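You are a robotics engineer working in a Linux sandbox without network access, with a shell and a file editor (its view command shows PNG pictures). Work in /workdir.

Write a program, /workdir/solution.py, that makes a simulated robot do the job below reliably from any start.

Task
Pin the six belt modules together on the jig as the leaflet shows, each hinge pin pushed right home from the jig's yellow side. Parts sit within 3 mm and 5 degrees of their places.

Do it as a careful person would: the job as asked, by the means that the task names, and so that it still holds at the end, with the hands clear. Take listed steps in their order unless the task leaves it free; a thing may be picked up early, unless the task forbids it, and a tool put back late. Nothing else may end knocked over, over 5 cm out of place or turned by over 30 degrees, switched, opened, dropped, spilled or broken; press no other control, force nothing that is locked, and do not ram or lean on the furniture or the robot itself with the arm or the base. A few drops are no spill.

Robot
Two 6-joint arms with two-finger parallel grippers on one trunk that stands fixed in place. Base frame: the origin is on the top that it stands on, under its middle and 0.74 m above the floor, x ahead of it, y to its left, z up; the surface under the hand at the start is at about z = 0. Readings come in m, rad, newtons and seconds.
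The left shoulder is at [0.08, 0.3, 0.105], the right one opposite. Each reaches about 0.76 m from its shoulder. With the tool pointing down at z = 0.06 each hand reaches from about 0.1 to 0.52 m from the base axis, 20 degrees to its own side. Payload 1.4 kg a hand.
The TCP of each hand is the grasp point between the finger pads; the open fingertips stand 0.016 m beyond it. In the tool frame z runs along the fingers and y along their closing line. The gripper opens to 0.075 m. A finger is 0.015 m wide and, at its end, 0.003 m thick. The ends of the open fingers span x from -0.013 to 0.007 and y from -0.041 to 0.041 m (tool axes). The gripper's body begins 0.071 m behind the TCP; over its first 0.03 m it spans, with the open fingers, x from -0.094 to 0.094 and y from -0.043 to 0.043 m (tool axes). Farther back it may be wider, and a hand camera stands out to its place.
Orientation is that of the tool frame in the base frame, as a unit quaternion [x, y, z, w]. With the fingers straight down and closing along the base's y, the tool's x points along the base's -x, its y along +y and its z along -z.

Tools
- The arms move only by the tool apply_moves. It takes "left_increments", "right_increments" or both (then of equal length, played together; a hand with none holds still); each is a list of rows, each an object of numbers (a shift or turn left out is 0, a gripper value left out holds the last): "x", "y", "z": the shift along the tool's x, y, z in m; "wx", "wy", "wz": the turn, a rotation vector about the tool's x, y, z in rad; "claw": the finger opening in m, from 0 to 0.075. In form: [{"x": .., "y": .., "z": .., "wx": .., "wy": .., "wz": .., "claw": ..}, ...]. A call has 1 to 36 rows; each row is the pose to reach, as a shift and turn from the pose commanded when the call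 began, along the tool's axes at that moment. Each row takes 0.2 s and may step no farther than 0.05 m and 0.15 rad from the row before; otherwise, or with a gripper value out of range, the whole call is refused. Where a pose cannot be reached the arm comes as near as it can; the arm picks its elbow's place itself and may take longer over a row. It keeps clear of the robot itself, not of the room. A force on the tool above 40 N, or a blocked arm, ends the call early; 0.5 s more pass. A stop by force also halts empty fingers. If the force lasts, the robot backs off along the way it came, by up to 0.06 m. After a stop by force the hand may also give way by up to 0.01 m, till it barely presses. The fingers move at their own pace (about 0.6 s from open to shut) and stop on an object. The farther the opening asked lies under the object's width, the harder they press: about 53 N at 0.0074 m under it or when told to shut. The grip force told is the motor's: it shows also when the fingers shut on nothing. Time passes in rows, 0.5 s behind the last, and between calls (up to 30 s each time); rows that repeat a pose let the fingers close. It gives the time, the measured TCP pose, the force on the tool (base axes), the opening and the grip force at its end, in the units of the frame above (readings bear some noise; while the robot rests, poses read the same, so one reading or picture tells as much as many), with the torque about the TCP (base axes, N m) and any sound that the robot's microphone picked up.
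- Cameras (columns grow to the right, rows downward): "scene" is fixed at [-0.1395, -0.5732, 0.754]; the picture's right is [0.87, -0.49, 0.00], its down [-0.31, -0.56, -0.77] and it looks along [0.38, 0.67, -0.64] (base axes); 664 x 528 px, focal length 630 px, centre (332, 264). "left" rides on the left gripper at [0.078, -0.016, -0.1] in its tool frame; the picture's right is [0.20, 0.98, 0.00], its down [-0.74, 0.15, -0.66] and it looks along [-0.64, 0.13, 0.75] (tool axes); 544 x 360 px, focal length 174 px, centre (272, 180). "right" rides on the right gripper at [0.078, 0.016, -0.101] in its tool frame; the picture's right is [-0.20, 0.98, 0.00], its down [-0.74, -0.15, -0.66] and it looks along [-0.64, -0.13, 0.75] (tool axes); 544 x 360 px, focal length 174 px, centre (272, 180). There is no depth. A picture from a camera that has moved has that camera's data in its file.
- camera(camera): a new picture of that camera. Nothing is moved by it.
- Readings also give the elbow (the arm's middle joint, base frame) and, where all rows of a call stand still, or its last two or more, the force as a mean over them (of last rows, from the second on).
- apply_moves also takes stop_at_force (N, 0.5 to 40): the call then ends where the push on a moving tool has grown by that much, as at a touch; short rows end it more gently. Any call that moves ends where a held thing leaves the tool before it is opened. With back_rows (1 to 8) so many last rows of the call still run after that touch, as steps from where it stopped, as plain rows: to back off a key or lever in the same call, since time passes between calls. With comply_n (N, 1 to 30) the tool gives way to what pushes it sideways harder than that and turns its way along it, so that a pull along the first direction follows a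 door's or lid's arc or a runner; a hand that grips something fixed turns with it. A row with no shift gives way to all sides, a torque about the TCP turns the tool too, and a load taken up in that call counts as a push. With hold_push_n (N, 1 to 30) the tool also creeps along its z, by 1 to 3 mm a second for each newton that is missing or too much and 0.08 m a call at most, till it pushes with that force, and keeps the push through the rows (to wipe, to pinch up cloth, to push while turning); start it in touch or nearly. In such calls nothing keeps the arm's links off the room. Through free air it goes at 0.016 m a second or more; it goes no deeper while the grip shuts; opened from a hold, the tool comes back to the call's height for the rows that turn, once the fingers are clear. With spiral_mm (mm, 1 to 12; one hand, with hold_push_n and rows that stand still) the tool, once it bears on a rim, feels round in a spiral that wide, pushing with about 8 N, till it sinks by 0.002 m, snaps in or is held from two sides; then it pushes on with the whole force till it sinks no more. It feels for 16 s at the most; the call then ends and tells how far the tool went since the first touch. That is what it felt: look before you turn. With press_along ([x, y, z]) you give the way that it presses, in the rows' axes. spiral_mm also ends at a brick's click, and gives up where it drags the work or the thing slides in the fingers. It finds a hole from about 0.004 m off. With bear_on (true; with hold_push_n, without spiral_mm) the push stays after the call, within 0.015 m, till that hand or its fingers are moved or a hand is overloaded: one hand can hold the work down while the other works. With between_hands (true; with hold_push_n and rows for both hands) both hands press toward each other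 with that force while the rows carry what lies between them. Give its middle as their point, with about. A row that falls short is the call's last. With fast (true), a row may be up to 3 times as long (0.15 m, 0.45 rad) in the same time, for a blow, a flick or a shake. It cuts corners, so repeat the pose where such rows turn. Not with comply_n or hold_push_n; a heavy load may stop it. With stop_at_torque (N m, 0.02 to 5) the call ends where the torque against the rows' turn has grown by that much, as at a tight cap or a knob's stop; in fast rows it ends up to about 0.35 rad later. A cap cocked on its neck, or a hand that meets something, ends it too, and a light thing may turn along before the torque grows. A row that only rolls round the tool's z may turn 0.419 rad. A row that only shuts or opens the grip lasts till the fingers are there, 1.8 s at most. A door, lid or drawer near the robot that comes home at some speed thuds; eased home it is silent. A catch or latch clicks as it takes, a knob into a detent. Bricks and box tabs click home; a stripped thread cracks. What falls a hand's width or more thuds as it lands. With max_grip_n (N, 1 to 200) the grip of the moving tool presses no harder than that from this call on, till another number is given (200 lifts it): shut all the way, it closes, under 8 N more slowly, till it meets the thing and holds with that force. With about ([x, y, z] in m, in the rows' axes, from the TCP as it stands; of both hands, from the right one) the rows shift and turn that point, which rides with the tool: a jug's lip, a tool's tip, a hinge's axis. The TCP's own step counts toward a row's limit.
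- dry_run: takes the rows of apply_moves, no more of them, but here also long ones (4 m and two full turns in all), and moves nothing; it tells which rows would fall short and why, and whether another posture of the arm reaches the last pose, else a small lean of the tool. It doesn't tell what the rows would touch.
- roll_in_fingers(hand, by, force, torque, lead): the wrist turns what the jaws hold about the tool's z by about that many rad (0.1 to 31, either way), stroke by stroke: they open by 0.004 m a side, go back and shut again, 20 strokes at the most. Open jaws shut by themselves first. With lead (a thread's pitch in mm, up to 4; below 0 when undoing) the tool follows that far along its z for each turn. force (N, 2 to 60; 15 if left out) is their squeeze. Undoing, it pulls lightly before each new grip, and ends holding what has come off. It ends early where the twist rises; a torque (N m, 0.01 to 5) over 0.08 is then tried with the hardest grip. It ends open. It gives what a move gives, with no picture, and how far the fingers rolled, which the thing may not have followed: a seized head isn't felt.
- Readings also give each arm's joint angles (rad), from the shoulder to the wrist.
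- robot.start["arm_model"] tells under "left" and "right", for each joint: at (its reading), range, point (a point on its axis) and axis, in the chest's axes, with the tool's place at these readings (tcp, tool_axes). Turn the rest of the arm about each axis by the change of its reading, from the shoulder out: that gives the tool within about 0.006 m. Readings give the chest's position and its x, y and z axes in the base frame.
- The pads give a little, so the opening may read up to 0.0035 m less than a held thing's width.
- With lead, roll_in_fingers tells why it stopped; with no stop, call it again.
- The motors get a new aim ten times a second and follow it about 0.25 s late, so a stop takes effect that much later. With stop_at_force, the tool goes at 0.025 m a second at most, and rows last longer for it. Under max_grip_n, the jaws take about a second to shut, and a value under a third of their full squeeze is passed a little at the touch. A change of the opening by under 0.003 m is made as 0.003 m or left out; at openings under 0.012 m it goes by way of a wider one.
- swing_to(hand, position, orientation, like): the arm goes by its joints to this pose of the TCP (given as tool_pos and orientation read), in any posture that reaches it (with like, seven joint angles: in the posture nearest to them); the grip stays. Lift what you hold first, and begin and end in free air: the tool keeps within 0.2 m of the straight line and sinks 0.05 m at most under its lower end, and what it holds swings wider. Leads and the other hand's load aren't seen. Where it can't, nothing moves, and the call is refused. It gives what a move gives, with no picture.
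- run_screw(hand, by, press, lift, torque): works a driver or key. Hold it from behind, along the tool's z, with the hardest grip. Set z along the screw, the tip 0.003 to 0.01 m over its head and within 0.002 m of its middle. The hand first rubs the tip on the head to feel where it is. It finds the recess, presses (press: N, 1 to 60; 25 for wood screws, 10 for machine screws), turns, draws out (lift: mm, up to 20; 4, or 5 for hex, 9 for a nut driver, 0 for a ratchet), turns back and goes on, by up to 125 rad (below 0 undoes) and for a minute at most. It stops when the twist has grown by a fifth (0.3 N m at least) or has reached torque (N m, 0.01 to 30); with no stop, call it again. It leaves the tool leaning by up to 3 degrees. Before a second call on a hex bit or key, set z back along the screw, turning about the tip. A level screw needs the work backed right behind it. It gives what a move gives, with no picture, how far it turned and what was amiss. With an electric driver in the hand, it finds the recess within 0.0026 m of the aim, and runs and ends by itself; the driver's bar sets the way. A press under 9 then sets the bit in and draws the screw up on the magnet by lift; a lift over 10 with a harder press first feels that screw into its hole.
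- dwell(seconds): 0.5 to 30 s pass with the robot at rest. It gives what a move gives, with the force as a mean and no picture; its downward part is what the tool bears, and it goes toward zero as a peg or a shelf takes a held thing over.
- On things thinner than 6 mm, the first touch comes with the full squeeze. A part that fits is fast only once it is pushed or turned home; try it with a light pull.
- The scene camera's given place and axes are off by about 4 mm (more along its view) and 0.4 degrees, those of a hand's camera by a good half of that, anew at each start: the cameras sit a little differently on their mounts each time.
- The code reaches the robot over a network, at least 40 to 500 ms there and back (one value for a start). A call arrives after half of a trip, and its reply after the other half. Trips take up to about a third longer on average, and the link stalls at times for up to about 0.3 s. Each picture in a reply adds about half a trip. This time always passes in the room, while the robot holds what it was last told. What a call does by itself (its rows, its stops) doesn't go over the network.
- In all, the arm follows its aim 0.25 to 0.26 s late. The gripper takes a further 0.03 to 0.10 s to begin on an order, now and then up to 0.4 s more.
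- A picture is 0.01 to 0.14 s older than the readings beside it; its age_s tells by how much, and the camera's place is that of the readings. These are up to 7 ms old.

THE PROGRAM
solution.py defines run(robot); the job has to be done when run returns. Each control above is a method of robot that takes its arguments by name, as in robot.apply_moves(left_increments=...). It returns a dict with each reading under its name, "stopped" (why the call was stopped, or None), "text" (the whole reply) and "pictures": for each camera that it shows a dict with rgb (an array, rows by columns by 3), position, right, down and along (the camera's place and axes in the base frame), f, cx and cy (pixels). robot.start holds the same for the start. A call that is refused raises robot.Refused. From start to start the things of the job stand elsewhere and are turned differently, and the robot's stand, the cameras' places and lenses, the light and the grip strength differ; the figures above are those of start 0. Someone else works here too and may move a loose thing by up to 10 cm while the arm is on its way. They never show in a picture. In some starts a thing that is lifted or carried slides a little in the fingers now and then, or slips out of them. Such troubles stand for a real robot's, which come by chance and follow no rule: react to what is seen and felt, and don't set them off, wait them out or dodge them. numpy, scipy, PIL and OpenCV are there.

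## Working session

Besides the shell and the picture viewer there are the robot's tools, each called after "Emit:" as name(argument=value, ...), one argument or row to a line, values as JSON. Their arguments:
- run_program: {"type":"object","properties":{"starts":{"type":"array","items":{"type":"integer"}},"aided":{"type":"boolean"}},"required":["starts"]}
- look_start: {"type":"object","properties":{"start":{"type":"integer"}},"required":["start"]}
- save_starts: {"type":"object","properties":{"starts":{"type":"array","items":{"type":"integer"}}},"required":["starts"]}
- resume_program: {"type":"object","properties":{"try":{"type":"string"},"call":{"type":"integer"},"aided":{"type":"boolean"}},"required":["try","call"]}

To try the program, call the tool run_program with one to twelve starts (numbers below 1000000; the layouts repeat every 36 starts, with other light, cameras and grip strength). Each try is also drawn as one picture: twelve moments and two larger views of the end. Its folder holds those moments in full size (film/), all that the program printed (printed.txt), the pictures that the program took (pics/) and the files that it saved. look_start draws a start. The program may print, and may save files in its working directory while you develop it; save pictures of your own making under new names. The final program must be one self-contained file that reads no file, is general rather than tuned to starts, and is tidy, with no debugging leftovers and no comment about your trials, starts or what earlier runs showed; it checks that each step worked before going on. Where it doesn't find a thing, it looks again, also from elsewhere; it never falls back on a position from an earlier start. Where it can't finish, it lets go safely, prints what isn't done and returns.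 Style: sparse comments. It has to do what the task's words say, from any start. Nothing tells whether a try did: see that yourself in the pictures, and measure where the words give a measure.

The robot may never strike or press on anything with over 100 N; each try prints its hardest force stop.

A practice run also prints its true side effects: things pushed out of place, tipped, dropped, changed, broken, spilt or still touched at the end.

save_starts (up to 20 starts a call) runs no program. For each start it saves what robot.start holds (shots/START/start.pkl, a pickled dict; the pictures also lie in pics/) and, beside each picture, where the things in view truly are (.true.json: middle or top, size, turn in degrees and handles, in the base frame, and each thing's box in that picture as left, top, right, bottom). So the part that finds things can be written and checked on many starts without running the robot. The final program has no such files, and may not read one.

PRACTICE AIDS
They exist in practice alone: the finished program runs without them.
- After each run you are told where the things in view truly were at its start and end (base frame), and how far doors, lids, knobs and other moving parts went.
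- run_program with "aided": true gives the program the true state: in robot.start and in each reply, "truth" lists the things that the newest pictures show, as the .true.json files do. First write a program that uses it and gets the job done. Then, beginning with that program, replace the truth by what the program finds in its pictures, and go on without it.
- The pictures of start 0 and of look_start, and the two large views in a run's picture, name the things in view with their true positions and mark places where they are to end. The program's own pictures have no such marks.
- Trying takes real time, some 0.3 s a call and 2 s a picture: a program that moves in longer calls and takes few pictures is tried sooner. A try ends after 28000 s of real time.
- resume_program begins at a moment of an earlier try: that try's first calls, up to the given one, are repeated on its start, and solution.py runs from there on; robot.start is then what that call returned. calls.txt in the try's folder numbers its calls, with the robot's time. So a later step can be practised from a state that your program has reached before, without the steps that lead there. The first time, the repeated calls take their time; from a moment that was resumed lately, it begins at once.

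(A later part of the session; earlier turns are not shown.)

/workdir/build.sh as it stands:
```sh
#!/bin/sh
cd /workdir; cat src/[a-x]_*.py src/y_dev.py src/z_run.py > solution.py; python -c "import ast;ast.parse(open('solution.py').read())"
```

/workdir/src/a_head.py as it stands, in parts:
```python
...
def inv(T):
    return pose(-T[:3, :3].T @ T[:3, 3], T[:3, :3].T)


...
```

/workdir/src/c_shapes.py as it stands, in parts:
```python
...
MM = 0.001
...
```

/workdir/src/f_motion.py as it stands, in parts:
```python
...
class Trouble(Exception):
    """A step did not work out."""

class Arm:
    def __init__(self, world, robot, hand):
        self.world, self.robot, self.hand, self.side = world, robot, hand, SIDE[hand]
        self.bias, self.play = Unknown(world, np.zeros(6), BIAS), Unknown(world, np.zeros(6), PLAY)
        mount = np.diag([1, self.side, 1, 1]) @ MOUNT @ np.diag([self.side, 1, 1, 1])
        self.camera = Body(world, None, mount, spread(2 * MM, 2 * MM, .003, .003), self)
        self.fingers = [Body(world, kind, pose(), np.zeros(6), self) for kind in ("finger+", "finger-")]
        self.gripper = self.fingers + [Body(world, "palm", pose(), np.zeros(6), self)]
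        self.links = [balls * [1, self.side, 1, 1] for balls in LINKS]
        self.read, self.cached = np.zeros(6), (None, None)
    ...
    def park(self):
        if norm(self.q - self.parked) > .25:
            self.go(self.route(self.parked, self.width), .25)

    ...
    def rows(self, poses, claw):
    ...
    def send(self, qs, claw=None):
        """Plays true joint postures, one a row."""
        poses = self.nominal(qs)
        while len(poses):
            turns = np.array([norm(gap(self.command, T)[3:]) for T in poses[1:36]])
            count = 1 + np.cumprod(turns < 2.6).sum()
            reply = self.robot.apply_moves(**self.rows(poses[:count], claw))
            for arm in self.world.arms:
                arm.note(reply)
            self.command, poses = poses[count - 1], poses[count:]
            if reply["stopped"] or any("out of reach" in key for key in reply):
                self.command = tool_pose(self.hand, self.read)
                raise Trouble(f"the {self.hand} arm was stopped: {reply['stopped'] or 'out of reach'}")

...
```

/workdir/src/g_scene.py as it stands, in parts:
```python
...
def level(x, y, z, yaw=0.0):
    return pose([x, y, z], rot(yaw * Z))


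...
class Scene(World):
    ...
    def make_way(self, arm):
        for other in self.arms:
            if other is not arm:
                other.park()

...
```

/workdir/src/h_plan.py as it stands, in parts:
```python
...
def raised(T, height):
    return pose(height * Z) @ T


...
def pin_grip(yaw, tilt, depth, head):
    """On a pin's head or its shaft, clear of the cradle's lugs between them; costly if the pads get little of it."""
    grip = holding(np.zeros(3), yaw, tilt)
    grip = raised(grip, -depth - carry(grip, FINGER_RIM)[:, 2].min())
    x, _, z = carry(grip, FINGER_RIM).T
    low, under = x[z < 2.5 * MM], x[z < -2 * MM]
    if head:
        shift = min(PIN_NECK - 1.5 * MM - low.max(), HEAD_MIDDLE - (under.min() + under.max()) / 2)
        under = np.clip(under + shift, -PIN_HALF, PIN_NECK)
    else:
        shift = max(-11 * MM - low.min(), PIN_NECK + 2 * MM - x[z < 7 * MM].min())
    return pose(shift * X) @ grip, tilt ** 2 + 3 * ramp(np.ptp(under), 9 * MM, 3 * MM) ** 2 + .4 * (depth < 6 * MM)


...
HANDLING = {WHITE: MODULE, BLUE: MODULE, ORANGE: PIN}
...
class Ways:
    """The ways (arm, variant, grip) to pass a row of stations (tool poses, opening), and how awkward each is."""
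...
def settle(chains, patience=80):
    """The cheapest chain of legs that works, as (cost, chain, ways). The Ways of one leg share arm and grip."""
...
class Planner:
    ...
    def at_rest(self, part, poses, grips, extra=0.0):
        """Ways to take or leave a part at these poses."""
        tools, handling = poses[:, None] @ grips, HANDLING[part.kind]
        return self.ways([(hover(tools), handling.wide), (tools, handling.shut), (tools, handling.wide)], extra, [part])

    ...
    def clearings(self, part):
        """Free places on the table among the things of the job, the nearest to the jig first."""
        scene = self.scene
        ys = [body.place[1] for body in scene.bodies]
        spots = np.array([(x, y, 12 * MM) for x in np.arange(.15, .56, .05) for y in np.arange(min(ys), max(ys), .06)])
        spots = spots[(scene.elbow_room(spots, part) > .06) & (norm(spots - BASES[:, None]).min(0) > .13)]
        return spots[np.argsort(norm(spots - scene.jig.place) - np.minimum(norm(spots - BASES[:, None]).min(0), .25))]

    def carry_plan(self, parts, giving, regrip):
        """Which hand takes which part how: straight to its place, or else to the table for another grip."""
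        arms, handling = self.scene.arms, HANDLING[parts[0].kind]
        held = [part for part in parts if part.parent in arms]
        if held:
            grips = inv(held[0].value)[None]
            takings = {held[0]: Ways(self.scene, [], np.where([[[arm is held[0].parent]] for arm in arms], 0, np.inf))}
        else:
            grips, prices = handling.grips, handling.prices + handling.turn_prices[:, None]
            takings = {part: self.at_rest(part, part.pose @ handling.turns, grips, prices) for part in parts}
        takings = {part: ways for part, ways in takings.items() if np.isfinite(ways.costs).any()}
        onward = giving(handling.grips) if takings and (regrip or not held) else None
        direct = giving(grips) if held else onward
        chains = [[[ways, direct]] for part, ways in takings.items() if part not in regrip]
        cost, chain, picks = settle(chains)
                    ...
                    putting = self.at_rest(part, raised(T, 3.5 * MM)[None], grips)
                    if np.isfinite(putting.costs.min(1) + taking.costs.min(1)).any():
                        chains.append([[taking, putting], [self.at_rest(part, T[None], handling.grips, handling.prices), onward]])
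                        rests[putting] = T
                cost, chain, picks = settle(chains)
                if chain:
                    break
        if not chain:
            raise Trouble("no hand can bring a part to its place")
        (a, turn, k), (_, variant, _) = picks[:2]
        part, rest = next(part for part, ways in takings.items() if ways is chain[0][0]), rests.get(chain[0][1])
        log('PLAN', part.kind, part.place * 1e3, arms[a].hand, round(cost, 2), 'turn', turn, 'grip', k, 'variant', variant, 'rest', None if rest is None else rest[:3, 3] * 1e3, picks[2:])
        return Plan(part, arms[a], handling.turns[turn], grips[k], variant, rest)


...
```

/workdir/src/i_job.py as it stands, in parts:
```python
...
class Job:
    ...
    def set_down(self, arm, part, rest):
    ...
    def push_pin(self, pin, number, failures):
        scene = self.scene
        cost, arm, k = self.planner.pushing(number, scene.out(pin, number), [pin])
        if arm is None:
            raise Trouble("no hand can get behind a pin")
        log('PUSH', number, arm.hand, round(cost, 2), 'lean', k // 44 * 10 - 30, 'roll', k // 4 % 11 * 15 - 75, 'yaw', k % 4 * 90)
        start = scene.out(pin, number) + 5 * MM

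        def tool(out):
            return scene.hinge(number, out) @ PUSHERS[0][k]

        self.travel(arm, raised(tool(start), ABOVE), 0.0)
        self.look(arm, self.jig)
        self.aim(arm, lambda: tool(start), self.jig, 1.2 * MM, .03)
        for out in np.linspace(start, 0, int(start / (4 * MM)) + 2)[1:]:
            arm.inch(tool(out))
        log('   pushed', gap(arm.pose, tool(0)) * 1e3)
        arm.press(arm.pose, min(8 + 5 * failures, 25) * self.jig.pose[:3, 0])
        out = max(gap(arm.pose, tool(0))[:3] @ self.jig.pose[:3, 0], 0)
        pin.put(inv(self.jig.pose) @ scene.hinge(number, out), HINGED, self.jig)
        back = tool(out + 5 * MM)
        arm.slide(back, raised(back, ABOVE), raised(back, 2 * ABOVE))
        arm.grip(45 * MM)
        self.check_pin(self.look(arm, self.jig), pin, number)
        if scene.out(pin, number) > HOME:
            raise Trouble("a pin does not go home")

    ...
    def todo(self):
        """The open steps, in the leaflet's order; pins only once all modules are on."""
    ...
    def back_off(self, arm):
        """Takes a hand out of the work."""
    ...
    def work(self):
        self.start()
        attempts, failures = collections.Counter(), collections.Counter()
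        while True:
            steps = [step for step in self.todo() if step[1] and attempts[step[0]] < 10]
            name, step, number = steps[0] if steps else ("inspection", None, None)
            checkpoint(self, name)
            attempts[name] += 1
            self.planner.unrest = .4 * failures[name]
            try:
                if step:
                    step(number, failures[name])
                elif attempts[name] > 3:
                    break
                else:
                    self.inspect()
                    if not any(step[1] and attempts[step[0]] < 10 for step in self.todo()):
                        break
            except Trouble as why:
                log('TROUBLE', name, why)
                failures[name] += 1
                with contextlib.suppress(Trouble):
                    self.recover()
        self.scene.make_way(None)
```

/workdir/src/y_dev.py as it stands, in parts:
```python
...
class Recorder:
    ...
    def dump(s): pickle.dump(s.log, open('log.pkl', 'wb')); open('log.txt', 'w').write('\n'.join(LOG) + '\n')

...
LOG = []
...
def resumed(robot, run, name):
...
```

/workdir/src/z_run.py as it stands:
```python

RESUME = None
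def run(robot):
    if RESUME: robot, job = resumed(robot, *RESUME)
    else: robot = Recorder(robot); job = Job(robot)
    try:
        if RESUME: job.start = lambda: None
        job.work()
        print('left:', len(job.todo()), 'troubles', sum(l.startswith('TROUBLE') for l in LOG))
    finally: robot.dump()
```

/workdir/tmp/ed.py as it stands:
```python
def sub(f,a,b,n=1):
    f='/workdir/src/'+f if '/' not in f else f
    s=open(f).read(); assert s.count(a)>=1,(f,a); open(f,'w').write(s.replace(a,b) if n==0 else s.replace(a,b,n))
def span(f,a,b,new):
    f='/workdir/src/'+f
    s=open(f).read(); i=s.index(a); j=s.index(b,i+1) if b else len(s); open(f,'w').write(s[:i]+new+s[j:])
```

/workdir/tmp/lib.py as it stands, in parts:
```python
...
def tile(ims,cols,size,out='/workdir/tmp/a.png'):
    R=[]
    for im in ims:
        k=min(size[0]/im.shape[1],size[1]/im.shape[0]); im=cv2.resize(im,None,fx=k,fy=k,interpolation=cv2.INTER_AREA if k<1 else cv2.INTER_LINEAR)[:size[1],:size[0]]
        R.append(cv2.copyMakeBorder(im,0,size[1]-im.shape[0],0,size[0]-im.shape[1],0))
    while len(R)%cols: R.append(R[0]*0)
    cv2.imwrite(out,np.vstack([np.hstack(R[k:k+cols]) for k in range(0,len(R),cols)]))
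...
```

```bash
cd /workdir && cat > tmp/e2.py <<'EOF'
exec(open('/workdir/tmp/ed.py').read())
sub('f_motion.py','''class Arm:
''','''class NoWay(Trouble):
    """No hand can take a step at all."""


class Arm:
''')
sub('f_motion.py','''            reply = self.robot.apply_moves(**self.rows(poses[:count], claw))
''','''            try:
                reply = self.robot.apply_moves(**self.rows(poses[:count], claw))
            except self.robot.Refused as why:
                raise Trouble(f"a move was refused: {why}") from why
''')
sub('h_plan.py',"+ .4 * (depth < 6 * MM)","+ .4 * (depth < 6 * MM) + 3 * (not head)")
sub('h_plan.py','raise Trouble("no hand can bring','raise NoWay("no hand can bring')
sub('i_job.py','raise Trouble("no hand can get behind','raise NoWay("no hand can get behind')
sub('h_plan.py','''    def carry_plan(self''','''    def resting_place(self, part):
        """Where the hand that holds a part can lay it down."""
        handling = HANDLING[part.kind]
        rests = np.array([level(*spot[:2], 0, yaw) @ handling.lying for spot in self.clearings(part)[:30] for yaw in handling.yaws])
        ways = self.at_rest(part, raised(rests, 3.5 * MM), inv(part.value)[None], self.holder(part))
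        picks = settle([[[ways]]])[2]
        if not picks:
            raise NoWay("there is no place to lay a part down")
        return rests[picks[0][1]]

    def holder(self, part):
        return np.where([[[arm is part.parent]] for arm in self.scene.arms], 0, np.inf)

    def carry_plan(self''')
sub('h_plan.py','Ways(self.scene, [], np.where([[[arm is held[0].parent]] for arm in arms], 0, np.inf))','Ways(self.scene, [], self.holder(held[0]))')
sub('i_job.py','''                failures[name] += 1
''','''                failures[name] += 1
                attempts[name] += 4 * isinstance(why, NoWay)
''')
sub('i_job.py','''        self.scene.make_way(None)
''','''
    def finish(self):
        """Lays down whatever is still held, takes the hands away and tells what is left undone."""
        for arm in self.arms:
            with contextlib.suppress(Trouble):
                self.back_off(arm)
                if arm.load:
                    self.set_down(arm, arm.load, self.planner.resting_place(arm.load))
            with contextlib.suppress(Trouble):
                arm.park()
        left = [name for name, _, _ in self.todo()]
        print("Not done: " + "; ".join(left) if left else "The belt is pinned.")
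''')
open('/workdir/src/z_run.py','w').write('''
RESUME = None
def run(robot):
    if RESUME: robot, job = resumed(robot, *RESUME)
    else: robot = Recorder(robot); job = Job(robot)
    try:
        if RESUME: job.start = lambda: None
        try:
            job.work()
        except Trouble as why:
            print("Stopped:", why)
        job.finish()
        print('troubles', sum(l.startswith('TROUBLE') for l in LOG), 'calls', len(robot.log))
    finally: robot.dump()
''')
EOF
python3 tmp/e2.py && ./build.sh
```

```text
(no output)
```

Emit:
run_program(
  starts=[145,150,153,146,149,161],
  aided=true,
)

```text
start 145: the program ran to its end; ended at 1507 s after 687 calls; force stops 0; side effects: none; picture: runs/022_start145/film.png
truly, at the start (base frame, m): belt module middle [0.116, 0.112, 0.008], turned -112.0 degrees; flight module middle [0.525, 0.203, 0.022], turned 113.0 degrees; belt module middle [0.419, 0.126, 0.008], turned -92.0 degrees; belt module middle [0.319, 0.247, 0.008], turned -65.0 degrees; flight module middle [0.232, 0.43, 0.022], turned -1.0 degrees; belt module middle [0.359, 0.425, 0.008], turned -37.0 degrees; hinge pin middle [0.267, -0.253, 0.021], turned -90.0 degrees; hinge pin middle [0.267, -0.298, 0.021], turned -90.0 degrees; hinge pin middle [0.267, -0.339, 0.021], turned -90.0 degrees; hinge pin middle [0.267, -0.384, 0.021], turned -90.0 degrees; hinge pin middle [0.267, -0.425, 0.021], turned -90.0 degrees; leaflet middle [0.512, -0.169, 0.133], turned -75.0 degrees
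truly, at the end (base frame, m): belt module middle [0.255, -0.145, 0.044], turned -89.0 degrees; flight module middle [0.255, -0.107, 0.058], turned 90.0 degrees; belt module middle [0.255, -0.069, 0.044], turned -89.0 degrees; belt module middle [0.255, 0.045, 0.044], turned -88.0 degrees; flight module middle [0.255, 0.007, 0.058], turned -88.0 degrees; belt module middle [0.255, -0.031, 0.044], turned -90.0 degrees; hinge pin middle [0.25, -0.012, 0.044], turned -89.0 degrees
The belt is pinned.
troubles 11 calls 688

start 150: the program ran to its end; ended at 1027 s after 545 calls; force stops 0; side effects: none; picture: runs/022_start150/film.png
truly, at the start (base frame, m): belt module middle [0.227, 0.017, 0.008], turned 54.0 degrees; flight module middle [0.331, 0.104, 0.022], turned 158.0 degrees; belt module middle [0.379, -0.014, 0.008], turned -84.0 degrees; belt module middle [0.12, 0.142, 0.008], turned -174.0 degrees; flight module middle [0.33, 0.248, 0.022], turned 170.0 degrees; belt module middle [0.471, 0.193, 0.008], turned -107.0 degrees; hinge pin middle [0.267, -0.403, 0.021], turned -90.0 degrees; hinge pin middle [0.267, -0.448, 0.021], turned -90.0 degrees; hinge pin middle [0.267, -0.489, 0.021], turned -90.0 degrees; hinge pin middle [0.267, -0.534, 0.021], turned -90.0 degrees; hinge pin middle [0.267, -0.575, 0.021], turned -90.0 degrees; leaflet middle [0.495, -0.312, 0.133], turned -91.0 degrees
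truly, at the end (base frame, m): belt module middle [0.255, -0.105, 0.044], turned 92.0 degrees; flight module middle [0.255, -0.257, 0.058], turned -90.0 degrees; belt module middle [0.255, -0.181, 0.044], turned -90.0 degrees; belt module middle [0.255, -0.219, 0.044], turned 90.0 degrees; flight module middle [0.255, -0.143, 0.058], turned 90.0 degrees; belt module middle [0.255, -0.295, 0.044], turned 90.0 degrees; hinge pin middle [0.25, -0.162, 0.044], turned -90.0 degrees; hinge pin middle [0.25, -0.276, 0.044], turned -90.0 degrees; hinge pin middle [0.25, -0.2, 0.044], turned -90.0 degrees; hinge pin middle [0.25, -0.238, 0.044], turned -90.0 degrees; hinge pin middle [0.25, -0.124, 0.044], turned -89.0 degrees
The belt is pinned.
troubles 4 calls 546

start 153: the program ran to its end; ended at 873 s after 461 calls; force stops 0; side effects: none; picture: runs/022_start153/film.png
truly, at the start (base frame, m): belt module middle [0.144, 0.409, 0.008], turned -43.0 degrees; flight module middle [0.294, 0.498, 0.022], turned -90.0 degrees; belt module middle [0.357, 0.336, 0.008], turned 82.0 degrees; belt module middle [0.121, 0.557, 0.008], turned -126.0 degrees; flight module middle [0.185, 0.658, 0.022], turned -136.0 degrees; belt module middle [0.355, 0.592, 0.008], turned -96.0 degrees; hinge pin middle [0.267, 0.047, 0.021], turned -90.0 degrees; hinge pin middle [0.267, 0.002, 0.021], turned -90.0 degrees; hinge pin middle [0.267, -0.039, 0.021], turned -90.0 degrees; hinge pin middle [0.267, -0.084, 0.021], turned -90.0 degrees; hinge pin middle [0.267, -0.125, 0.021], turned -90.0 degrees
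truly, at the end (base frame, m): belt module middle [0.255, 0.155, 0.044], turned -89.0 degrees; flight module middle [0.255, 0.307, 0.058], turned 91.0 degrees; belt module middle [0.255, 0.345, 0.044], turned 92.0 degrees; belt module middle [0.255, 0.269, 0.044], turned 91.0 degrees; flight module middle [0.255, 0.193, 0.058], turned 92.0 degrees; belt module middle [0.255, 0.231, 0.044], turned 91.0 degrees; hinge pin middle [0.25, 0.212, 0.044], turned -88.0 degrees; hinge pin middle [0.25, 0.326, 0.044], turned -89.0 degrees; hinge pin middle [0.25, 0.174, 0.044], turned -89.0 degrees; hinge pin middle [0.25, 0.25, 0.044], turned -89.0 degrees; hinge pin middle [0.249, 0.288, 0.044], turned -89.0 degrees
The belt is pinned.
troubles 6 calls 462

start 146: the program ran to its end; ended at 12 s after 56 calls; force stops 0; side effects: none; picture: runs/022_start146/film.png
truly, at the start (base frame, m): belt module middle [0.157, 0.082, 0.008], turned -170.0 degrees; flight module middle [0.298, 0.348, 0.022], turned -14.0 degrees; belt module middle [0.337, 0.239, 0.008], turned 81.0 degrees; belt module middle [0.213, 0.291, 0.008], turned 68.0 degrees; flight module middle [0.17, 0.472, 0.022], turned 45.0 degrees; belt module middle [0.45, 0.331, 0.008], turned 30.0 degrees; hinge pin middle [0.267, -0.153, 0.021], turned -90.0 degrees; hinge pin middle [0.267, -0.198, 0.021], turned -90.0 degrees; hinge pin middle [0.267, -0.239, 0.021], turned -90.0 degrees; hinge pin middle [0.267, -0.325, 0.021], turned -90.0 degrees; leaflet middle [0.521, 0.009, 0.133], turned -91.0 degrees
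truly, at the end (base frame, m): belt module middle [0.157, 0.082, 0.008], turned -170.0 degrees; flight module middle [0.298, 0.348, 0.022], turned -14.0 degrees; belt module middle [0.337, 0.239, 0.008], turned 81.0 degrees; belt module middle [0.213, 0.291, 0.008], turned 68.0 degrees; flight module middle [0.17, 0.472, 0.022], turned 45.0 degrees; belt module middle [0.45, 0.331, 0.008], turned 30.0 degrees; hinge pin middle [0.267, -0.153, 0.021], turned -90.0 degrees; hinge pin middle [0.267, -0.198, 0.021], turned -90.0 degrees; hinge pin middle [0.267, -0.239, 0.021], turned -90.0 degrees; hinge pin middle [0.267, -0.284, 0.021], turned -90.0 degrees; hinge pin middle [0.267, -0.325, 0.021], turned -90.0 degrees; leaflet middle [0.521, 0.009, 0.133], turned -91.0 degrees
Stopped: the left arm finds no free way
Not done: module 1 is not on the jig; module 2 is not on the jig; module 3 is not on the jig; module 4 is not on the jig; module 5 is not on the jig; module 6 is not on the jig; pin 1 is not home; pin 5 is not home; pin 4 is not home; pin 2 is not home; pin 3 is not home
troubles 0 calls 3

start 149: the program ran to its end; ended at 1138 s after 519 calls; force stops 0; side effects: none; picture: runs/022_start149/film.png
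truly, at the start (base frame, m): belt module middle [0.157, -0.003, 0.008], turned -57.0 degrees; flight module middle [0.363, 0.103, 0.022], turned 163.0 degrees; belt module middle [0.351, 0.009, 0.008], turned -85.0 degrees; belt module middle [0.268, 0.119, 0.008], turned -71.0 degrees; flight module middle [0.096, 0.097, 0.022], turned 31.0 degrees; belt module middle [0.33, 0.24, 0.008], turned 123.0 degrees; hinge pin middle [0.267, -0.353, 0.021], turned -90.0 degrees; hinge pin middle [0.267, -0.398, 0.021], turned -90.0 degrees; hinge pin middle [0.267, -0.439, 0.021], turned -90.0 degrees; hinge pin middle [0.267, -0.484, 0.021], turned -90.0 degrees; hinge pin middle [0.267, -0.525, 0.021], turned -90.0 degrees
truly, at the end (base frame, m): belt module middle [0.255, -0.245, 0.044], turned 89.0 degrees; flight module middle [0.255, -0.093, 0.058], turned 90.0 degrees; belt module middle [0.255, -0.055, 0.044], turned -90.0 degrees; belt module middle [0.255, -0.131, 0.044], turned -88.0 degrees; flight module middle [0.255, -0.207, 0.058], turned -90.0 degrees; belt module middle [0.255, -0.169, 0.044], turned -90.0 degrees; hinge pin middle [0.267, -0.353, 0.021], turned -90.0 degrees; hinge pin middle [0.267, -0.398, 0.021], turned -90.0 degrees; hinge pin middle [0.25, -0.15, 0.044], turned -89.0 degrees; hinge pin middle [0.249, -0.226, 0.044], turned -90.0 degrees; hinge pin middle [0.25, -0.188, 0.044], turned -90.0 degrees
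Not done: pin 2 is not home; pin 1 is not home
troubles 23 calls 500

start 161: the program ran to its end; ended at 1296 s after 693 calls; force stops 0; side effects: none; picture: runs/022_start161/film.png
truly, at the start (base frame, m): belt module middle [0.183, 0.461, 0.008], turned -4.0 degrees; flight module middle [0.557, 0.561, 0.022], turned -47.0 degrees; belt module middle [0.377, 0.527, 0.008], turned -173.0 degrees; belt module middle [0.257, 0.491, 0.008], turned -88.0 degrees; flight module middle [0.126, 0.67, 0.022], turned -137.0 degrees; belt module middle [0.461, 0.626, 0.008], turned -119.0 degrees; hinge pin middle [0.267, 0.047, 0.021], turned -90.0 degrees; hinge pin middle [0.267, 0.002, 0.021], turned -90.0 degrees; hinge pin middle [0.267, -0.039, 0.021], turned -90.0 degrees; hinge pin middle [0.267, -0.084, 0.021], turned -90.0 degrees; hinge pin middle [0.267, -0.125, 0.021], turned -90.0 degrees; leaflet middle [0.455, 0.215, 0.133], turned -78.0 degrees
truly, at the end (base frame, m): belt module middle [0.255, 0.269, 0.044], turned -89.0 degrees; flight module middle [0.255, 0.193, 0.058], turned 92.0 degrees; belt module middle [0.255, 0.231, 0.044], turned 91.0 degrees; belt module middle [0.255, 0.345, 0.044], turned -90.0 degrees; flight module middle [0.255, 0.307, 0.058], turned 90.0 degrees; belt module middle [0.255, 0.155, 0.044], turned 91.0 degrees; hinge pin middle [0.25, 0.174, 0.044], turned -89.0 degrees; hinge pin middle [0.25, 0.326, 0.044], turned -90.0 degrees; hinge pin middle [0.21, 0.249, 0.041], turned -84.0 degrees; hinge pin middle [0.249, 0.212, 0.044], turned -88.0 degrees; hinge pin middle [0.249, 0.288, 0.044], turned -90.0 degrees
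Not done: pin 3 is not home
troubles 8 calls 684
```

```bash
cd /workdir; for s in 145 150 153; do echo "=== $s"; grep -v "^      \[.* ok\|miss\|load True [01]\|fed [0-9]\|seat \|at part\|seated True" runs/022_start$s/log.txt | cut -c1-170 | grep -B4 -A1 TROUBLE; done
```

```text
=== 145
   pushed [-0.6  0.6  0.3  2.6 -0.7 -1.8]
   pin out -0.7230284785694763 0.9986678 [ 0.  -0.4 -0.1  0.  -1.9  9.9]
CHECKPOINT pin 1 is not home 283
PLAN 4 [ 271.3 -295.3   21.1] left 1.54 turn 1 grip 13 variant 8 rest None []
TROUBLE pin 1 is not home the fingers met something beside a part
   pin? [ 243.3 -297.2   20.8] 1.3 0.89 37
   found pin [ 271.1 -297.    21. ] [100.    1.4   0. ] rack
CHECKPOINT pin 1 is not home 311
PLAN 4 [ 271.1 -297.    21. ] left 1.74 turn 1 grip 13 variant 8 rest None []
TROUBLE pin 1 is not home the fingers met something beside a part
   pin? [ 243.7 -297.1   20.9] 1.2 0.91 37
   found pin [ 271.2 -297.    21. ] [100.    1.6   0. ] rack
CHECKPOINT pin 1 is not home 335
PLAN 4 [ 271.2 -297.    21. ] left 2.31 turn 1 grip 13 variant 8 rest None []
TROUBLE pin 1 is not home the fingers met something beside a part
   pin? [ 243.3 -296.8   21.9] 0.6 0.94 37
   found pin [ 271.  -297.1   21. ] [100.    1.5   0. ] rack
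CHECKPOINT pin 1 is not home 360
PLAN 4 [ 271.  -297.1   21. ] left 2.11 turn 1 grip 13 variant 8 rest None []
TROUBLE pin 1 is not home the fingers met something beside a part
   pin? [ 243.6 -297.    21.7] 0.2 0.96 37
--
   pushed [-0.4 -0.3  0.  -0.2 -0.7 -2.7]
   pin out -0.7659603913958146 0.99370205 [ 0.  -0.3  0.1 -0.   1.2  7.5]
CHECKPOINT pin 2 is not home 448
PLAN 4 [ 271.8 -337.3   20.9] left 1.98 turn 1 grip 13 variant 8 rest None []
TROUBLE pin 2 is not home the fingers met something beside a part
   pin? [ 243.8 -338.9   20.7] 2.2 0.92 37
   found pin [ 271.6 -338.4   21. ] [100.    1.3   0. ] rack
CHECKPOINT pin 2 is not home 471
PLAN 4 [ 271.6 -338.4   21. ] left 2.43 turn 1 grip 33 variant 8 rest None []
TROUBLE pin 2 is not home the fingers met something beside a part
   pin? [ 243.2 -338.6   21.5] 1.6 0.93 37
   found pin [ 271.6 -338.2   21. ] [100.    1.4   0. ] rack
CHECKPOINT pin 2 is not home 499
PLAN 4 [ 271.6 -338.2   21. ] left 2.87 turn 1 grip 13 variant 8 rest None []
TROUBLE pin 2 is not home the fingers met something beside a part
   pin? [ 244.2 -338.3   19.7] 1.4 0.92 37
   found pin [ 271.5 -338.4   21. ] [100.    1.6   0. ] rack
CHECKPOINT pin 2 is not home 522
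PLAN 4 [ 271.5 -338.4   21. ] left 3.06 turn 1 grip 13 variant 8 rest None []
TROUBLE pin 2 is not home the fingers met something beside a part
   pin? [ 243.5 -337.8   22.9] -0.9 0.83 37
   found pin [ 271.6 -338.5   21. ] [100.    1.5   0. ] rack
CHECKPOINT pin 2 is not home 547
PLAN 4 [ 271.6 -338.5   21. ] left 2.54 turn 1 grip 33 variant 8 rest None []
TROUBLE pin 2 is not home the fingers met something beside a part
   pin? [ 242.9 -337.5   23.2] -1.4 0.92 37
   found pin [ 271.1 -338.5   21. ] [100.    1.4   0. ] rack
CHECKPOINT pin 2 is not home 571
PLAN 4 [ 271.1 -338.5   21. ] left 2.61 turn 1 grip 13 variant 8 rest None []
TROUBLE pin 2 is not home the fingers met something beside a part
   pin? [ 242.8 -338.8   23.1] 0.7 0.91 37
   found pin [ 271.5 -338.5   21. ] [100.    1.6   0. ] rack
CHECKPOINT pin 2 is not home 598
PLAN 4 [ 271.5 -338.5   21. ] left 4.08 turn 1 grip 34 variant 8 rest None []
TROUBLE pin 2 is not home the fingers met something beside a part
   pin? [ 243.  -337.7   22.2] -0.5 0.88 37
=== 150
   pin out 26.492537162021325 0.99044424 [ 0.   0.  -0.1  0.  -0.9  0.9]
PUSH 4 right 1.16 lean -10 roll -15 yaw 90
   pushed [  5.9   1.5  -0.9   7.2 -21.7   9.9]
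   pin out 5.044619451787524 0.9938793 [-0.  -0.4 -0.1 -0.  -1.8  8.3]
TROUBLE pin 5 is not home a pin does not go home
CHECKPOINT pin 5 is not home 222
--
   pin out -0.644166084683484 0.98082757 [-0.  -0.2 -0.  -0.  -0.8  7.2]
CHECKPOINT pin 4 is not home 235
PLAN 4 [ 268.3 -493.1   21. ] right 1.67 turn 3 grip 5 variant 5 rest None []
   width 0.0125
TROUBLE pin 4 is not home the fingers did not close on the part
   pin? [ 239.5 -491.8   27.9] 1.4 0.86 37
   found pin [ 267.5 -493.4   21. ] [100.   -0.7  -0. ] rack
CHECKPOINT pin 4 is not home 257
PLAN 4 [ 267.4 -579.8   21.1] right 2.04 turn 3 grip 5 variant 5 rest None []
   width 0.0129
TROUBLE pin 4 is not home the fingers did not close on the part
   pin? [ 238.4 -579.    25. ] 2.0 0.87 37
--
   pin out -1.6406839122444783 1.0 [-0.  -0.2 -0.   0.   0.4  7. ]
CHECKPOINT pin 2 is not home 388
PLAN 4 [ 267.5 -579.9   21. ] right 0.49 turn 3 grip 3 variant 6 rest None []
   width 0.0125
TROUBLE pin 2 is not home the fingers did not close on the part
   pin? [ 238.  -578.3   28.3] 2.4 0.75 36
=== 153
   refused left (np.int64(0), np.int64(57))
PLAN 1 [163.3 402.9   8. ] left 1.05 turn 0 grip 58 variant 0 rest None []
      [124] rack FAIL e0.27 c0.46 n246 [ 0.1 -0.8 -0.1 -1.7  3.6  1.1]
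   !! 125 apply_moves None {'left hand out of reach, approached as far as the arm can': "row 2 (row 2: the arm would meet the robot's body; short by 0.003 m and 0.0 rad)"
TROUBLE module 6 is not on the jig the left arm was stopped: out of reach
CHECKPOINT module 6 is not on the jig 127
--
PLAN 1 [163.7 403.5   8. ] left 1.3 turn 0 grip 59 variant 0 rest None []
   width 0.054
CHECKPOINT pin 2 is not home 155
   !! 160 apply_moves None {'left hand out of reach, approached as far as the arm can': 'row 2 (row 2: joint 4 at its end (1 is at the shoulder); short by 0.009 m and 0.0
TROUBLE pin 2 is not home the left arm was stopped: out of reach
CHECKPOINT pin 2 is not home 160
   !! 161 apply_moves None {'left hand out of reach, approached as far as the arm can': 'row 4 (row 4: joint 4 at its end (1 is at the shoulder); short by 0.013 m and 0.0
TROUBLE pin 2 is not home the left arm was stopped: out of reach
CHECKPOINT pin 2 is not home 161
--
   pushed [  5.2   0.6  -0.3   2.4 -21.9   2.1]
   pin out -0.965872227999709 1.0 [-0.  -0.2 -0.  -0.   0.1  5.4]
CHECKPOINT pin 3 is not home 280
   !! 281 apply_moves None {'left hand out of reach, approached as far as the arm can': 'row 10 (row 10: joint 4 at its end (1 is at the shoulder); short by 0.024 m and 0
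TROUBLE pin 3 is not home the left arm was stopped: out of reach
CHECKPOINT pin 3 is not home 281
   !! 282 apply_moves None {'left hand out of reach, approached as far as the arm can': 'row 1 (row 1: joint 4 at its end (1 is at the shoulder); short by 0.011 m and 0.0
TROUBLE pin 3 is not home the left arm was stopped: out of reach
CHECKPOINT pin 3 is not home 282
   !! 284 apply_moves None {'left hand out of reach, approached as far as the arm can': 'row 1 (row 1: joint 4 at its end (1 is at the shoulder); short by 0.013 m and 0.0
TROUBLE pin 3 is not home the left arm was stopped: out of reach
CHECKPOINT pin 3 is not home 284
```

```bash
cd /workdir && sed -n '/CHECKPOINT pin 1 is not home 283/,/CHECKPOINT pin 1 is not home 335/p' runs/022_start145/log.txt | cut -c1-200; cat tmp/rd.py; cat tmp/v.py; cat tmp/w.py
```

```text
CHECKPOINT pin 1 is not home 283
PLAN 4 [ 271.3 -295.3   21.1] left 1.54 turn 1 grip 13 variant 8 rest None []
      [290] rack ok e0.54 c0.92 n1141 [-0.4  4.5  2.5  3.3  5.2  1.7]
      [292] rack ok e0.56 c0.91 n1282 [ 1.6  1.2  0.1  0.7  1.9 -2.5]
   miss [ 0.6  1.2 -1.7  4.1  6.6  2.4]
      [294] rack ok e0.56 c0.89 n1281 [ 1.1 -0.3  0.1  0.3  0.9 -1.1]
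   miss [ 0.7  0.9 -1.8  4.7  1.3  3.7]
      [296] rack ok e0.55 c0.92 n1282 [-1.4  0.8  0.2 -0.3  2.6 -1.1]
   miss [ 0.1  0.9 -0.2 -0.9  1.1 -1.6]
TROUBLE pin 1 is not home the fingers met something beside a part
      [306] rack ok e0.84 c0.95 n798 [ 0.1  0.3 -1.1 -1.6 -2.8  0.3]
      [310] jig ok e0.91 c0.86 n662 [ 0.8 -0.9 -0.2  2.1 -2.3 -1.2]
      [310] rack ok e0.84 c0.94 n797 [ 1.8 -2.1 -1.6  1.4  1.5  0.6]
   pin? [ 243.3 -297.2   20.8] 1.3 0.89 37
   found pin [ 271.1 -297.    21. ] [100.    1.4   0. ] rack
CHECKPOINT pin 1 is not home 311
PLAN 4 [ 271.1 -297.    21. ] left 1.74 turn 1 grip 13 variant 8 rest None []
      [318] rack ok e0.44 c0.92 n1143 [-1.2  5.2  3.4  0.7  1.5  3.4]
      [320] rack ok e0.48 c0.91 n1309 [ 2.5  1.8  1.6 -2.1 -2.2 -0.8]
   miss [ 1.2 -0.3  2.5 -4.4 -4.7  2. ]
      [322] rack ok e0.45 c0.92 n1301 [-0.8 -0.   0.8 -1.4  1.6 -0.1]
   miss [ 0.5  0.4  1.4 -1.4 -0.8 -1. ]
TROUBLE pin 1 is not home the fingers met something beside a part
      [332] jig ok e0.89 c0.92 n1476 [-0.1 -2.5 -2.5  1.8 -3.2  2.3]
      [332] rack ok e0.81 c0.96 n863 [-0.5  0.8  0.1 -0.6 -0.9 -1.1]
      [334] jig ok e0.90 c0.86 n628 [ 0.9 -0.5  0.3  2.2 -0.7 -2.5]
      [334] rack ok e0.84 c0.93 n804 [ 1.6 -1.8 -1.3  1.2  1.3  0.8]
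   pin? [ 243.7 -297.1   20.9] 1.2 0.91 37
   found pin [ 271.2 -297.    21. ] [100.    1.6   0. ] rack
CHECKPOINT pin 1 is not home 335
exec(open('/workdir/tmp/v.py').read().split("if __name__")[0])
L,off,sc=load(sys.argv[1]); hand=sys.argv[2]
for n in range(int(sys.argv[3]),int(sys.argv[4])+1):
    name,k,r=L[n-off]
    if name=='camera': print(n,'camera'); continue
    rows=k.get(hand+'_increments')
    print(n,len(rows) if rows else 0,np.array(r[hand+'_tool_pos'])*1e3,'F',np.array(r[hand+'_wrist_force']),'T',np.array(r[hand+'_torque'])*100,'w %.1f'%(r[hand+'_width']*1e3),'q',np.array(r[hand+'_joint angles'])*1e3, r['stopped'] or '')
"""v.py run n1 n2 ... : pictures of these calls with the belief BEFORE (state) drawn in; -c crop"""
exec(open('/workdir/tmp/lib.py').read())
exec(open('/workdir/src/y_dev.py').read().split('_view = Scene.view')[0])
def load(run):
    log=pickle.load(open(f'/workdir/runs/{run}/log.pkl','rb'))
    calls=open(f'/workdir/runs/{run}/calls.txt').read().split('\n')
    last=int([c for c in calls if c[:1].isdigit()][-1].split()[0])
    off=last-(len(log)-1)
    class R: start=unpack(log[0][2])
    return log,off,Scene(R)
def view_at(log,off,sc,n,after=False):
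    name,k,r=log[n-off]; st=k['state']; set_state(sc,st)
    cam=k['camera']; arm=next((a for a in sc.arms if a.hand==cam),None)
    for a in sc.arms:
        for f,s in zip(a.fingers,(1,-1)): pass
    pic=unpack(r)['pictures'][cam]
    return View(sc,arm.camera if arm else sc.camera,pic,st['table'].get(cam,table_colour([pic['rgb']]))),arm
if __name__=='__main__':
    a=[x for x in sys.argv[1:] if x[0]!='-']; fl=[x for x in sys.argv[1:] if x[0]=='-']
    log,off,sc=load(a[0]); ims=[]
    for n in map(int,a[1:]):
        v,arm=view_at(log,off,sc,n)
        if '-f' in fl:
            if arm and arm.load: sc.fit(v,arm.load)
            for b in (sc.jig,sc.rack):
                if sc.shown(v,b)>.3: sc.fit(v,b)
        s=5 if '-c' in fl else 2
        im=overlay(v,[] if '-n' in fl else [b for b in sc.bodies if b.kind not in('leaflet','palm') and sc.shown(v,b)>.05],s)
        if '-c' in fl:
            c=(v.project(carry(arm.pose,[[0,0,.01]]))[0]).astype(int)
            im=im[max(c[1]-75,0)*s:(c[1]+45)*s,(c[0]-80)*s:(c[0]+80)*s]
        cv2.putText(im,str(n),(5,20),0,.7,(0,255,255),2); ims.append(im)
    tile(ims,min(2,len(ims)) if len(ims)<5 else 3,(800,600) if len(ims)<5 else (600,450))
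"""w.py run:n[:kind] ... raw | overlay after fit, cropped round the load or the nearest loose thing"""
exec(open('/workdir/tmp/v.py').read().split("if __name__")[0])
ims=[];cache={}
for a in sys.argv[1:]:
    run,n,*o=a.split(':'); n=int(n)
    if run not in cache: cache[run]=load(glob.glob(f'/workdir/runs/*{run}')[-1].split('/')[-1] if not run[0]=='0' else run)
    L,off,sc=cache[run]; v,arm=view_at(L,off,sc,n)
    for b in (sc.jig,sc.rack):
        if sc.shown(v,b)>.3: sc.fit(v,b)
    tip=carry(arm.pose,[0,0,.03])
    b=arm.load or min([p for p in sc.modules+sc.pins if p.present],key=lambda p:norm(p.place-tip))
    f=Fit(v,[b]); f.run(); print(a,'e%.2f c%.2f'%(f.edge_score,f.colour_score),'table',table_colour([v.rgb]))
    c=v.project(b.place[None])[0].astype(int); r=int(o[0]) if o else 60; s=400//(2*r)+1
    c=np.clip(c,r,v.size-r)
    crop=lambda im:im[(c[1]-r)*s:(c[1]+r)*s,(c[0]-r)*s:(c[0]+r)*s]
    raw=crop(overlay(v,[],s,1)); cv2.putText(raw,a[-12:],(5,20),0,.7,(0,255,255),2)
    ims+=[raw,crop(overlay(v,[b],s))]
tile(ims,4,(380,380))
```

```bash
cd /workdir && sed -i "s/    if name=='camera': print(n,'camera'); continue/    if name!='apply_moves': print(n,name); continue/" tmp/rd.py && python3 tmp/rd.py 022_start145 left 284 303; python3 tmp/v.py 022_start145 290 296 -f
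```

```text
284 0 [ 94.6 583.1 253.4] F [2.6 0.9 0.7] T [-16.  27. -18.] w 45.1 q [-1477.   -10.     0.  1309.  1464.  1525.    10.] 
285 0 [ 94.6 583.1 253.4] F [3.5 0.4 0.2] T [ -1.  35. -20.] w 45.1 q [-1477.   -10.     0.  1309.  1464.  1525.    10.] 
286 dry_run
287 dry_run
288 28 [482.5 275.6 324. ] F [-0.8  1.7 -1.4] T [-7.  2. -2.] w 24.0 q [  68.   28.    0. 1264.  944. 1381. -983.] 
289 36 [ 239.4 -271.3   86.4] F [ 0.7 -1.1  1.7] T [ 3.  5. -5.] w 24.0 q [ 1239.   696.     0.  1255.   527.  1223. -1817.] 
290 camera
291 16 [ 237.8 -287.2   54.6] F [ 0.2 -1.5 -0.1] T [1. 2. 2.] w 24.0 q [ 1251.   777.     0.  1251.   433.  1227. -1810.] 
292 camera
293 13 [ 238.2 -286.7   54.5] F [-0.7  2.6  0.3] T [-2.  4.  4.] w 24.0 q [ 1248.   777.     0.  1253.   435.  1220. -1808.] 
294 camera
295 13 [ 237.5 -287.1   53.4] F [ 2.4 -6.7 -0.2] T [  7.   4. -10.] w 24.0 q [ 1250.   782.     0.  1246.   440.  1222. -1803.] 
296 camera
297 4 [ 238.3 -294.7   51.6] F [-1.   6.6  3.7] T [ 1. -1. -2.] w 24.2 q [ 1255.   812.     0.  1201.   447.  1232. -1787.] 
298 2 [ 237.7 -295.    51.3] F [-0.3  4.9  8.4] T [24.  6.  4.] w 24.2 q [ 1257.   813.     0.  1199.   449.  1234. -1787.] 
299 2 [ 237.4 -294.9   51. ] F [-1.3  7.5  7. ] T [22.  0.  7.] w 24.2 q [ 1257.   812.     0.  1206.   442.  1232. -1796.] 
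300 2 [ 237.4 -295.2   51.3] F [-1.1  9.7  5.5] T [13.  1.  3.] w 24.2 q [ 1258.   813.     0.  1199.   449.  1234. -1798.] 
301 4 [ 239.  -296.3   55.5] F [-0.1  1.8  0.2] T [-5. -2.  3.] w 33.2 q [ 1257.   812.     0.  1194.   447.  1234. -1799.] 
302 7 [ 239.5 -287.9  107.6] F [-0.2  0.8 -0.8] T [-2.  0. -3.] w 33.2 q [ 1250.   750.     0.  1087.   623.  1232. -1806.] 
303 32 [437.7 425.4 382.2] F [4.4 0.5 5.5] T [ 4. -4.  3.] w 33.2 q [-328.  -52.    0. 1180.  930. 1412. -564.] 
```

View /workdir/tmp/a.png

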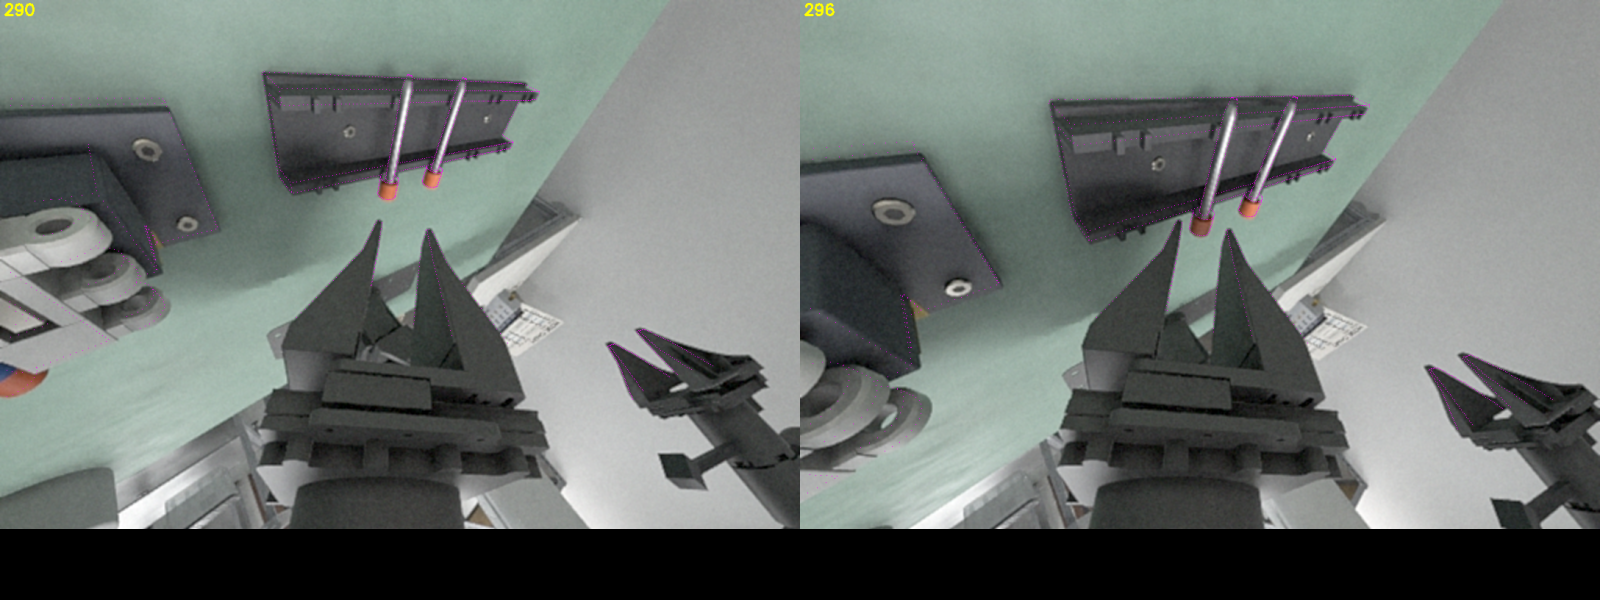

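```bash
cd /workdir && cp solution.py tmp/keep.py && cat > solution.py <<'EOF'
def run(robot):
    for c in ('left','right','scene'): robot.camera(camera=c)
EOF
```

```text
(no output)
```

Emit:
resume_program(
  try="022_start145",
  call=300,
  aided=true,
)

```text
start 145: the program ran to its end; ended at 521 s after 3 calls; force stops 0; side effects: none; picture: runs/023_start145/film.png
truly, at the start (base frame, m): belt module middle [0.116, 0.112, 0.008], turned -112.0 degrees; flight module middle [0.525, 0.203, 0.022], turned 113.0 degrees; belt module middle [0.419, 0.126, 0.008], turned -92.0 degrees; belt module middle [0.319, 0.247, 0.008], turned -65.0 degrees; flight module middle [0.232, 0.43, 0.022], turned -1.0 degrees; belt module middle [0.359, 0.425, 0.008], turned -37.0 degrees; hinge pin middle [0.267, -0.253, 0.021], turned -90.0 degrees; hinge pin middle [0.267, -0.298, 0.021], turned -90.0 degrees; hinge pin middle [0.267, -0.339, 0.021], turned -90.0 degrees; hinge pin middle [0.267, -0.384, 0.021], turned -90.0 degrees; hinge pin middle [0.267, -0.425, 0.021], turned -90.0 degrees; leaflet middle [0.512, -0.169, 0.133], turned -75.0 degrees
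truly, at the end (base frame, m): belt module middle [0.255, -0.145, 0.044], turned -89.0 degrees; hinge pin middle [0.267, -0.298, 0.021], turned -90.0 degrees; hinge pin middle [0.267, -0.339, 0.021], turned -90.0 degrees; leaflet middle [0.512, -0.169, 0.133], turned -75.0 degrees
```

```bash
cd /workdir && ls runs/023_start145 runs/023_start145/pics runs/023_start145/film | head -50; python3 - <<'EOF'
exec(open('/workdir/tmp/lib.py').read())
fs=sorted(glob.glob('/workdir/runs/023_start145/pics/*.png'))[-3:]
ims=[((cv2.imread(f)/255.)**.7*255).astype(np.uint8) for f in fs]
tile(ims,2,(900,620))
EOF
```

```text
runs/023_start145:
calls.txt
film
film.png
pics
printed.txt
solution.py

runs/023_start145/film:
00_0s.png
01_25s.png
02_65s.png
03_89s.png
04_120s.png
05_153s.png
06_185s.png
07_235s.png
08_289s.png
09_369s.png
10_460s.png
11_521s.png

runs/023_start145/pics:
343_left.json
343_left.png
344_right.json
344_right.png
345_scene.json
345_scene.png
```

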